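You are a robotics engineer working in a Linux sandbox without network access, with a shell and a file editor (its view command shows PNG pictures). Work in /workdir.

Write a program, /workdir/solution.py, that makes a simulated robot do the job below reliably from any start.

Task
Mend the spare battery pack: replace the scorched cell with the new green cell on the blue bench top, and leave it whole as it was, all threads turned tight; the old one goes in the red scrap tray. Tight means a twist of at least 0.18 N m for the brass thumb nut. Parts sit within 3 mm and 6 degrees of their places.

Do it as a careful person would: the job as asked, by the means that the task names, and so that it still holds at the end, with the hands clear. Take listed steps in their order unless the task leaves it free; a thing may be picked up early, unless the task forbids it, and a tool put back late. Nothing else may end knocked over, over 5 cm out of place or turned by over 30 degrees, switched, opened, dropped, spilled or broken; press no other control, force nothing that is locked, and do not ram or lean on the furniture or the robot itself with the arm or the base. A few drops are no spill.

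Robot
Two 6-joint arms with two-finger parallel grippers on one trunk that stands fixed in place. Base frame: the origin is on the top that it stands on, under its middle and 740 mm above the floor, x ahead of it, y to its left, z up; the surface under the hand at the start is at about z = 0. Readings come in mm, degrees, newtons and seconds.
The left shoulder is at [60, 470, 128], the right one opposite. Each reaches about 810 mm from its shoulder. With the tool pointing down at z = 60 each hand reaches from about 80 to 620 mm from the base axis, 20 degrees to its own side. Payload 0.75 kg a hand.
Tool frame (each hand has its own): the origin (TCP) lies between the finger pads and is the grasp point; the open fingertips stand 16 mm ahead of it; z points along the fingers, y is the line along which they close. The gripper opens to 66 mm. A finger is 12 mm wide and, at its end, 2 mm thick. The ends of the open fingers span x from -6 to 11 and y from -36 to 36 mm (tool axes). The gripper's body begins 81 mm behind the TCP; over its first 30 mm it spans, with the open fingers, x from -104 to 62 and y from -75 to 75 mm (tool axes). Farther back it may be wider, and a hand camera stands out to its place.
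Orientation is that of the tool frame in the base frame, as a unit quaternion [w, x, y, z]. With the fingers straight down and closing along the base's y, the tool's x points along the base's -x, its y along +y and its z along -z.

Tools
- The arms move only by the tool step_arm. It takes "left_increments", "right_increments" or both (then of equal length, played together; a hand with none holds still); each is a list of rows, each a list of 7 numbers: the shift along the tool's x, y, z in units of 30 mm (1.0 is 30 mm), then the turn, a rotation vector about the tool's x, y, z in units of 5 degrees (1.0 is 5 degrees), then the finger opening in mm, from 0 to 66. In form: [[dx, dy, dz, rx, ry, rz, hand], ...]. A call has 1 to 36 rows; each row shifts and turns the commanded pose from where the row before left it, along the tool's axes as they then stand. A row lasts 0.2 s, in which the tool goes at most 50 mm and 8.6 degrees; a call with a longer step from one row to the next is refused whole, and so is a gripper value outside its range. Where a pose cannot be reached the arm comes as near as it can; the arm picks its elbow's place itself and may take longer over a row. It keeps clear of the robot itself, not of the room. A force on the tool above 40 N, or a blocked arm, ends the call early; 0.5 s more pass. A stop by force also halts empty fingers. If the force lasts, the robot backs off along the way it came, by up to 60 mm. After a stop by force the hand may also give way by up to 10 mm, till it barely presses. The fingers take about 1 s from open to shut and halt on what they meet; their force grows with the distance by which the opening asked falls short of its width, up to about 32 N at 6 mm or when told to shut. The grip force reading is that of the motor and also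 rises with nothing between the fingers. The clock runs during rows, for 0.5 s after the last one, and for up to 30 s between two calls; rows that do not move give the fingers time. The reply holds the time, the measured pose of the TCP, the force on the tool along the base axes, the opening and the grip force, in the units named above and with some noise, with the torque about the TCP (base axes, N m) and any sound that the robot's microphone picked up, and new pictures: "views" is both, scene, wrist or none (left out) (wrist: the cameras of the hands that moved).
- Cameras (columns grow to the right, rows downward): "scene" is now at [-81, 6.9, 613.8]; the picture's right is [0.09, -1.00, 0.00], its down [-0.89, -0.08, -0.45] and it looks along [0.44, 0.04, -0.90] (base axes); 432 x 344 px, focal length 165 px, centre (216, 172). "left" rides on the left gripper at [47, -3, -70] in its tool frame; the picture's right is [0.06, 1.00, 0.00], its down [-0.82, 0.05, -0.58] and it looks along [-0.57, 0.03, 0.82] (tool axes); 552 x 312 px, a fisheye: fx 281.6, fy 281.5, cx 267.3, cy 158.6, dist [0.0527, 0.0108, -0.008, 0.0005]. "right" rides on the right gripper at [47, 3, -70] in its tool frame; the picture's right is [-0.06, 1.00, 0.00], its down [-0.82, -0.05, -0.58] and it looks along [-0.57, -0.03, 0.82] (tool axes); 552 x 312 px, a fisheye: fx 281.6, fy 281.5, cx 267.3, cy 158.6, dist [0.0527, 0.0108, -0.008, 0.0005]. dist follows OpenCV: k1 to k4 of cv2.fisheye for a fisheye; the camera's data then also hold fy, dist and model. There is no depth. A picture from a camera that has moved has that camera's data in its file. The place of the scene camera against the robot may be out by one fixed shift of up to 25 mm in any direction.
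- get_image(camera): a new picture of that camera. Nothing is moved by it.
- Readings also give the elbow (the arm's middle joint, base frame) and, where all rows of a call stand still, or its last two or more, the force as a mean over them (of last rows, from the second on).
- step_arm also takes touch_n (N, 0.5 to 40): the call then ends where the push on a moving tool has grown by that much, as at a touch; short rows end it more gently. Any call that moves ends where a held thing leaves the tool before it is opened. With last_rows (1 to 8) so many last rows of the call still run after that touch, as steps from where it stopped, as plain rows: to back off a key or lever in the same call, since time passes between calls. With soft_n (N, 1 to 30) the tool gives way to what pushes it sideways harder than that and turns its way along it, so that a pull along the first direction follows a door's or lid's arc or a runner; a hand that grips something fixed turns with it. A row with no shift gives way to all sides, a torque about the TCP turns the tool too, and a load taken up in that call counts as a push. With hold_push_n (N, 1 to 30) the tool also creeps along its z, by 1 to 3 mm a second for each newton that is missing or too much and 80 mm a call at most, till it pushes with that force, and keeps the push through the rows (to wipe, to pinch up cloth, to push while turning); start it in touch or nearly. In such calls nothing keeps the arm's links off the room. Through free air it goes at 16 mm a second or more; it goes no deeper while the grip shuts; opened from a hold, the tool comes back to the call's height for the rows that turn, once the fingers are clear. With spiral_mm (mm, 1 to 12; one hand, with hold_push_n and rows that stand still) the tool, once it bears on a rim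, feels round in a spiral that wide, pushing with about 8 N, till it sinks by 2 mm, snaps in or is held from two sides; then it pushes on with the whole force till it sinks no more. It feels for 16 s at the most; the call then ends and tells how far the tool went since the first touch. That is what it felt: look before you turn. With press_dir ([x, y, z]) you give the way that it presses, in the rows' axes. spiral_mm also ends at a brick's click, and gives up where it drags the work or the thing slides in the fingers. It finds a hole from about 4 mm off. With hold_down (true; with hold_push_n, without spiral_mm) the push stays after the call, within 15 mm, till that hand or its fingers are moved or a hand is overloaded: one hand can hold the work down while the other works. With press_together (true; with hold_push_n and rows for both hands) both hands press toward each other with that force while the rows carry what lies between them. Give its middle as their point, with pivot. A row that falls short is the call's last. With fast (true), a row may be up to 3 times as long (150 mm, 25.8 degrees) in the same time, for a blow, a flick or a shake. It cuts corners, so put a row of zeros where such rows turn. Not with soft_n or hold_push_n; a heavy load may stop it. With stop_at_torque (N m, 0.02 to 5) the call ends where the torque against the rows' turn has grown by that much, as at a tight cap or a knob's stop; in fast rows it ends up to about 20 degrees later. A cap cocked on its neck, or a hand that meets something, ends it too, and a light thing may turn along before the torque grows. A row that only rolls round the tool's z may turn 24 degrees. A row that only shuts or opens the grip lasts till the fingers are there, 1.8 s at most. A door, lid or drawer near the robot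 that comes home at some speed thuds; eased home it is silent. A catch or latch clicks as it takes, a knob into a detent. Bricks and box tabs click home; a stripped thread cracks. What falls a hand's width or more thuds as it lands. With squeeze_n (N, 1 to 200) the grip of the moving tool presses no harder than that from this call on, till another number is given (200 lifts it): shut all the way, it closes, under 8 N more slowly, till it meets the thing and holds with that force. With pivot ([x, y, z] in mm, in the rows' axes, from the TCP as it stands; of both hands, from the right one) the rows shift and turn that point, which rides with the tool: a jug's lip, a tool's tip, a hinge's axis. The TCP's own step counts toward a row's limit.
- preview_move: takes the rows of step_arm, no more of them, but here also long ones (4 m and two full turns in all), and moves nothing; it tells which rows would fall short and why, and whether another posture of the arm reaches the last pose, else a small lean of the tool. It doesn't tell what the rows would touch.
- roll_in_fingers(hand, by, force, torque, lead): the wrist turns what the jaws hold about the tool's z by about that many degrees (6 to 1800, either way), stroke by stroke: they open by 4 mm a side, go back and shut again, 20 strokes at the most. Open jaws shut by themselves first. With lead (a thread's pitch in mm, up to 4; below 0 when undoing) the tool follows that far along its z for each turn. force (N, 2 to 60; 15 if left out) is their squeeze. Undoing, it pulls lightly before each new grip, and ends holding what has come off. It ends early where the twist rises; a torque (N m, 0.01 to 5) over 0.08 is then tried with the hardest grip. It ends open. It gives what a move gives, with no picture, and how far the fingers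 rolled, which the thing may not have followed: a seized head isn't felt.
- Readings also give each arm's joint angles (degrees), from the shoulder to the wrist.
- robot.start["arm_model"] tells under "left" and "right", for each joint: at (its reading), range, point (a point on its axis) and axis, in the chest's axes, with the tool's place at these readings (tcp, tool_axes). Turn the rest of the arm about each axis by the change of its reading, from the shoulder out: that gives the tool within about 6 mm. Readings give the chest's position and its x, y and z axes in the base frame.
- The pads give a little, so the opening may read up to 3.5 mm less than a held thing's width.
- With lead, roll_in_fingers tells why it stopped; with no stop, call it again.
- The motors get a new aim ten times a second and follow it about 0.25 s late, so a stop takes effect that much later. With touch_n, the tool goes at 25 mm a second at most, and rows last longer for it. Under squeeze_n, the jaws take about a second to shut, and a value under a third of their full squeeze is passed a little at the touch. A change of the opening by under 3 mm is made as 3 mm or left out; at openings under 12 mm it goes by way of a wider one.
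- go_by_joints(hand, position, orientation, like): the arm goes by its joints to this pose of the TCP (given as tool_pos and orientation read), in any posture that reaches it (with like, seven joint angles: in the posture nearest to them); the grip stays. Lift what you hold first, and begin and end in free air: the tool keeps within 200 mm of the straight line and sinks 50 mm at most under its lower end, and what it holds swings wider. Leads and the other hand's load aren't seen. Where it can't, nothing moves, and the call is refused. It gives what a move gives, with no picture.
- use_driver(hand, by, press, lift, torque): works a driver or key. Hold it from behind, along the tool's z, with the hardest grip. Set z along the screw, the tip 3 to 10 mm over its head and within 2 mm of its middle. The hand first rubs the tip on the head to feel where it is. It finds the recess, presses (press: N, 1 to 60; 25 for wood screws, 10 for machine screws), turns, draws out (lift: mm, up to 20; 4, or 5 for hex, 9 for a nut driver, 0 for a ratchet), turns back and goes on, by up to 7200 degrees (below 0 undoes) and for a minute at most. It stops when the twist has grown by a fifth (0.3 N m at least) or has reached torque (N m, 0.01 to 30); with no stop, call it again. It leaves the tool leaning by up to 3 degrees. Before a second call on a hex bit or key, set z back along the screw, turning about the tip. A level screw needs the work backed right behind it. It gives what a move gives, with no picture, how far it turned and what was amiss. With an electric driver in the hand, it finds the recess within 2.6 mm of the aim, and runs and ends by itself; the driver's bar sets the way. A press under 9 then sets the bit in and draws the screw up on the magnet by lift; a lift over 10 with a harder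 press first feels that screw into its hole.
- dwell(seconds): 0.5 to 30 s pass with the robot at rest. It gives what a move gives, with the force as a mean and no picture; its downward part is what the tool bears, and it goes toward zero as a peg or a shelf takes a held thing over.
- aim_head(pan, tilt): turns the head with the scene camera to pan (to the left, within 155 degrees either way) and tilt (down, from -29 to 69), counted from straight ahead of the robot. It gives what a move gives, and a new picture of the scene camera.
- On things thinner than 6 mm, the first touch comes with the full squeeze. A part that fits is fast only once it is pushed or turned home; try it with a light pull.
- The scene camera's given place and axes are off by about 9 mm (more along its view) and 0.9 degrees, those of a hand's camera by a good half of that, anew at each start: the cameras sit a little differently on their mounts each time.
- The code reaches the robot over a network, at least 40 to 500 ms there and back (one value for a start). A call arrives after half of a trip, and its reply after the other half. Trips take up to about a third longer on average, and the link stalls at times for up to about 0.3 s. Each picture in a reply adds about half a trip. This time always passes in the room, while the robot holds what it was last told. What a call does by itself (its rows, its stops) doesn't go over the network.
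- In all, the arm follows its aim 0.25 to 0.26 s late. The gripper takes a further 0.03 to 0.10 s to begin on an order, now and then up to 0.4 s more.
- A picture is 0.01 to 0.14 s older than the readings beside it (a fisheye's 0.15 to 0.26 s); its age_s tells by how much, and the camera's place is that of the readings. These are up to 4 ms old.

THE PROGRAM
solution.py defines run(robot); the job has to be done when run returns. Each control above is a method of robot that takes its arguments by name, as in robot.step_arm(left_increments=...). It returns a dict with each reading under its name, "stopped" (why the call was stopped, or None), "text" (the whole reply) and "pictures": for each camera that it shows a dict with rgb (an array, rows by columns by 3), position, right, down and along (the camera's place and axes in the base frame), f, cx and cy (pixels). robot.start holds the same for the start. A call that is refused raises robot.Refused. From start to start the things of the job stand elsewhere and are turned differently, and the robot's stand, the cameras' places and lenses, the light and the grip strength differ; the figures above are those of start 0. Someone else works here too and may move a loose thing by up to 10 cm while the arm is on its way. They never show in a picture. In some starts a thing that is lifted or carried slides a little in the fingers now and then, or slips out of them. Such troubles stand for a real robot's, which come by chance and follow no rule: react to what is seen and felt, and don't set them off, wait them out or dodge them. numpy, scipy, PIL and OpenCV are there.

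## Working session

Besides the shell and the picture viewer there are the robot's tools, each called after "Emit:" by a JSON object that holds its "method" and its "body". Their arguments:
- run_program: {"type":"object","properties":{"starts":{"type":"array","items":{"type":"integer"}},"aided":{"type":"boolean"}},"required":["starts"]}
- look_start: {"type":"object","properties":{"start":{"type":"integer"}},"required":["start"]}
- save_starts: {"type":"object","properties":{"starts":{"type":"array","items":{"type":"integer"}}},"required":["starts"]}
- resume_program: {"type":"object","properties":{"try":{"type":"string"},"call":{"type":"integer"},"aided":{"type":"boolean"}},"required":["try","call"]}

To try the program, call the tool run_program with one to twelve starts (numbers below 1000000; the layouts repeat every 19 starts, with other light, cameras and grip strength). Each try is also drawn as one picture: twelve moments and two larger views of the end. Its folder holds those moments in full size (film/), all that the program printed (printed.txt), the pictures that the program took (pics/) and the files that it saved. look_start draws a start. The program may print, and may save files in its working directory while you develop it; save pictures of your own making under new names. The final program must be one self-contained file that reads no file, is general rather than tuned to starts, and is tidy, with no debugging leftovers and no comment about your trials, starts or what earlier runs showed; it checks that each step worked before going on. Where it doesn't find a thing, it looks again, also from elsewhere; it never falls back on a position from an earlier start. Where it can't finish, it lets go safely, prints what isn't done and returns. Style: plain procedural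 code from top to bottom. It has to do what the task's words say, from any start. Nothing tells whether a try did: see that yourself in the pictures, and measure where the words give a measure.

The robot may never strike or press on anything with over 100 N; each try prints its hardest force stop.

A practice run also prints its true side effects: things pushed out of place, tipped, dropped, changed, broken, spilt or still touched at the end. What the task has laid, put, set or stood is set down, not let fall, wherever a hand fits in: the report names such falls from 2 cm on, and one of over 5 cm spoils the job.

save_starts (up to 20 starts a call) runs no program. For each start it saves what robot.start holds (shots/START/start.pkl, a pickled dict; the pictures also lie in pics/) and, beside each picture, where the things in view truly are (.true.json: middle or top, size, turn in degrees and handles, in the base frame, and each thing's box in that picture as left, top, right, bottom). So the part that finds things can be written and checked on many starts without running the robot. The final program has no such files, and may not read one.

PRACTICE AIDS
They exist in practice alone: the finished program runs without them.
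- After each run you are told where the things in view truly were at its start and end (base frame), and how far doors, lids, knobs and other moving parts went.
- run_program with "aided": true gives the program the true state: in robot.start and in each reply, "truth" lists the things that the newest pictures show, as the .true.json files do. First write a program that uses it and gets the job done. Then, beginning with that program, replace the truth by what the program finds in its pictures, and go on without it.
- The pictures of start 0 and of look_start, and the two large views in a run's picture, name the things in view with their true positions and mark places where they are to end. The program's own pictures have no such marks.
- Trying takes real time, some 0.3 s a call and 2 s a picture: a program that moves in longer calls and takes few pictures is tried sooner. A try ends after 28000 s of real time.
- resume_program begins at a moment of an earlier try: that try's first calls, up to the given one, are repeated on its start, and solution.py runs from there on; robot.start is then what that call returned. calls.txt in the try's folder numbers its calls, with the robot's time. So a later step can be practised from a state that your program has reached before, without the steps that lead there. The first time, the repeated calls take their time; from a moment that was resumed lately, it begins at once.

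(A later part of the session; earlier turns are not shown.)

```bash
cd /workdir && cmp solution.py dev/final_039.py && echo same && wc -l solution.py && python -m py_compile solution.py && echo compiles && grep -nE "open\(|pickle|truth|DEV|imwrite|\.save\(" solution.py | head; ls runs | tail -14; cat runs/039_start1024/printed.txt; grep -niE "thud|sound|click|crack" runs/039_start1024/calls.txt | head -20
```

```text
same
1930 solution.py
compiles
037_start1023
038_start1015
039_start1024
039_start1025
039_start1026
039_start1027
039_start1028
039_start1029
039_start1030
039_start1031
039_start1032
039_start1033
039_start1034
039_start1035
Trying again: the nut slipped out of the left hand.
Trying again: a nut cannot be set upright.
Trying again: the nut cannot be found.
The pack is mended.
```

View /workdir/runs/039_start1024/film.png

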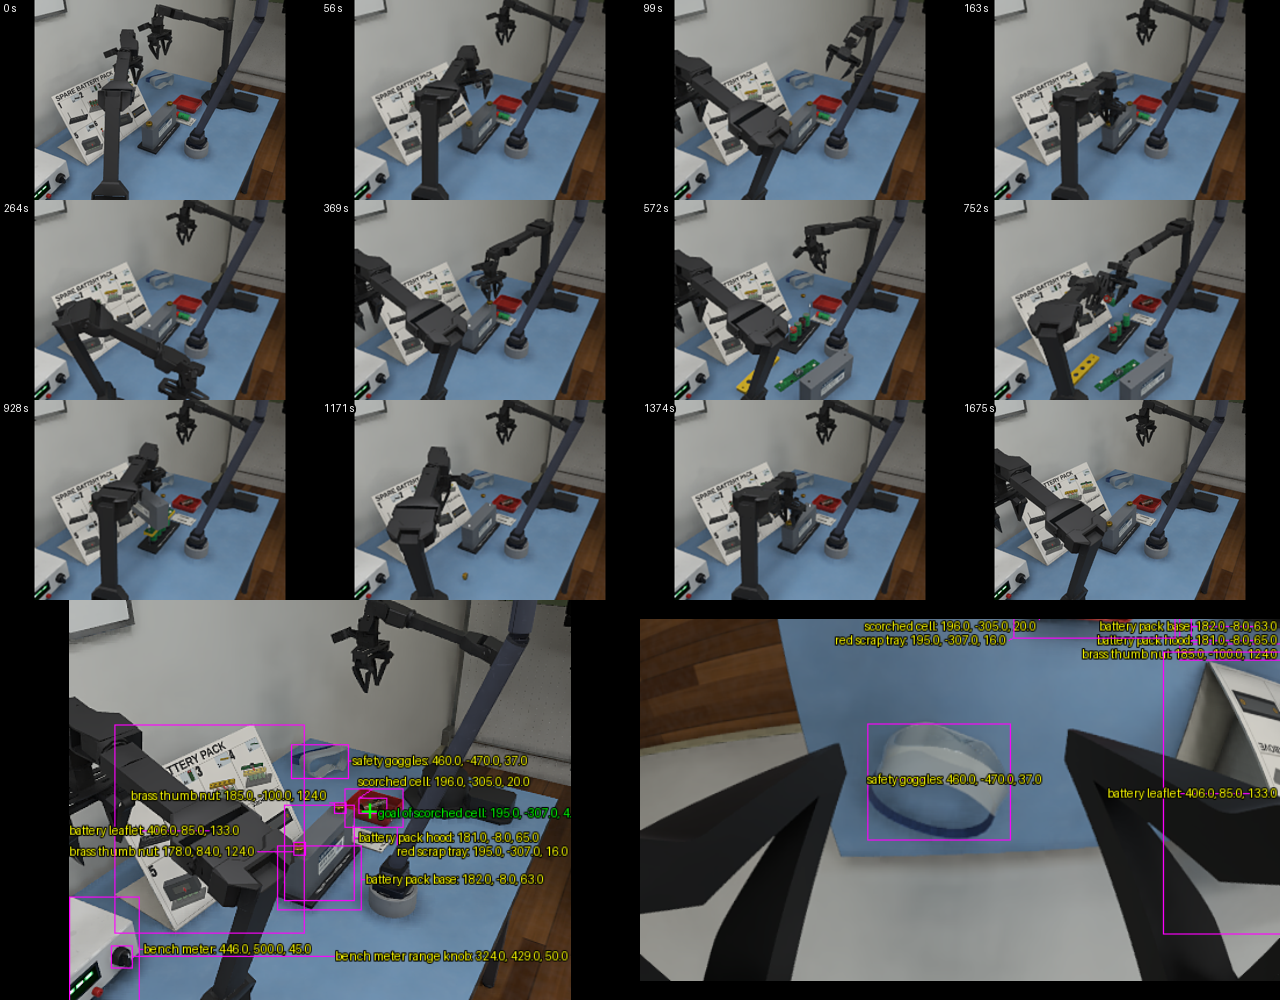

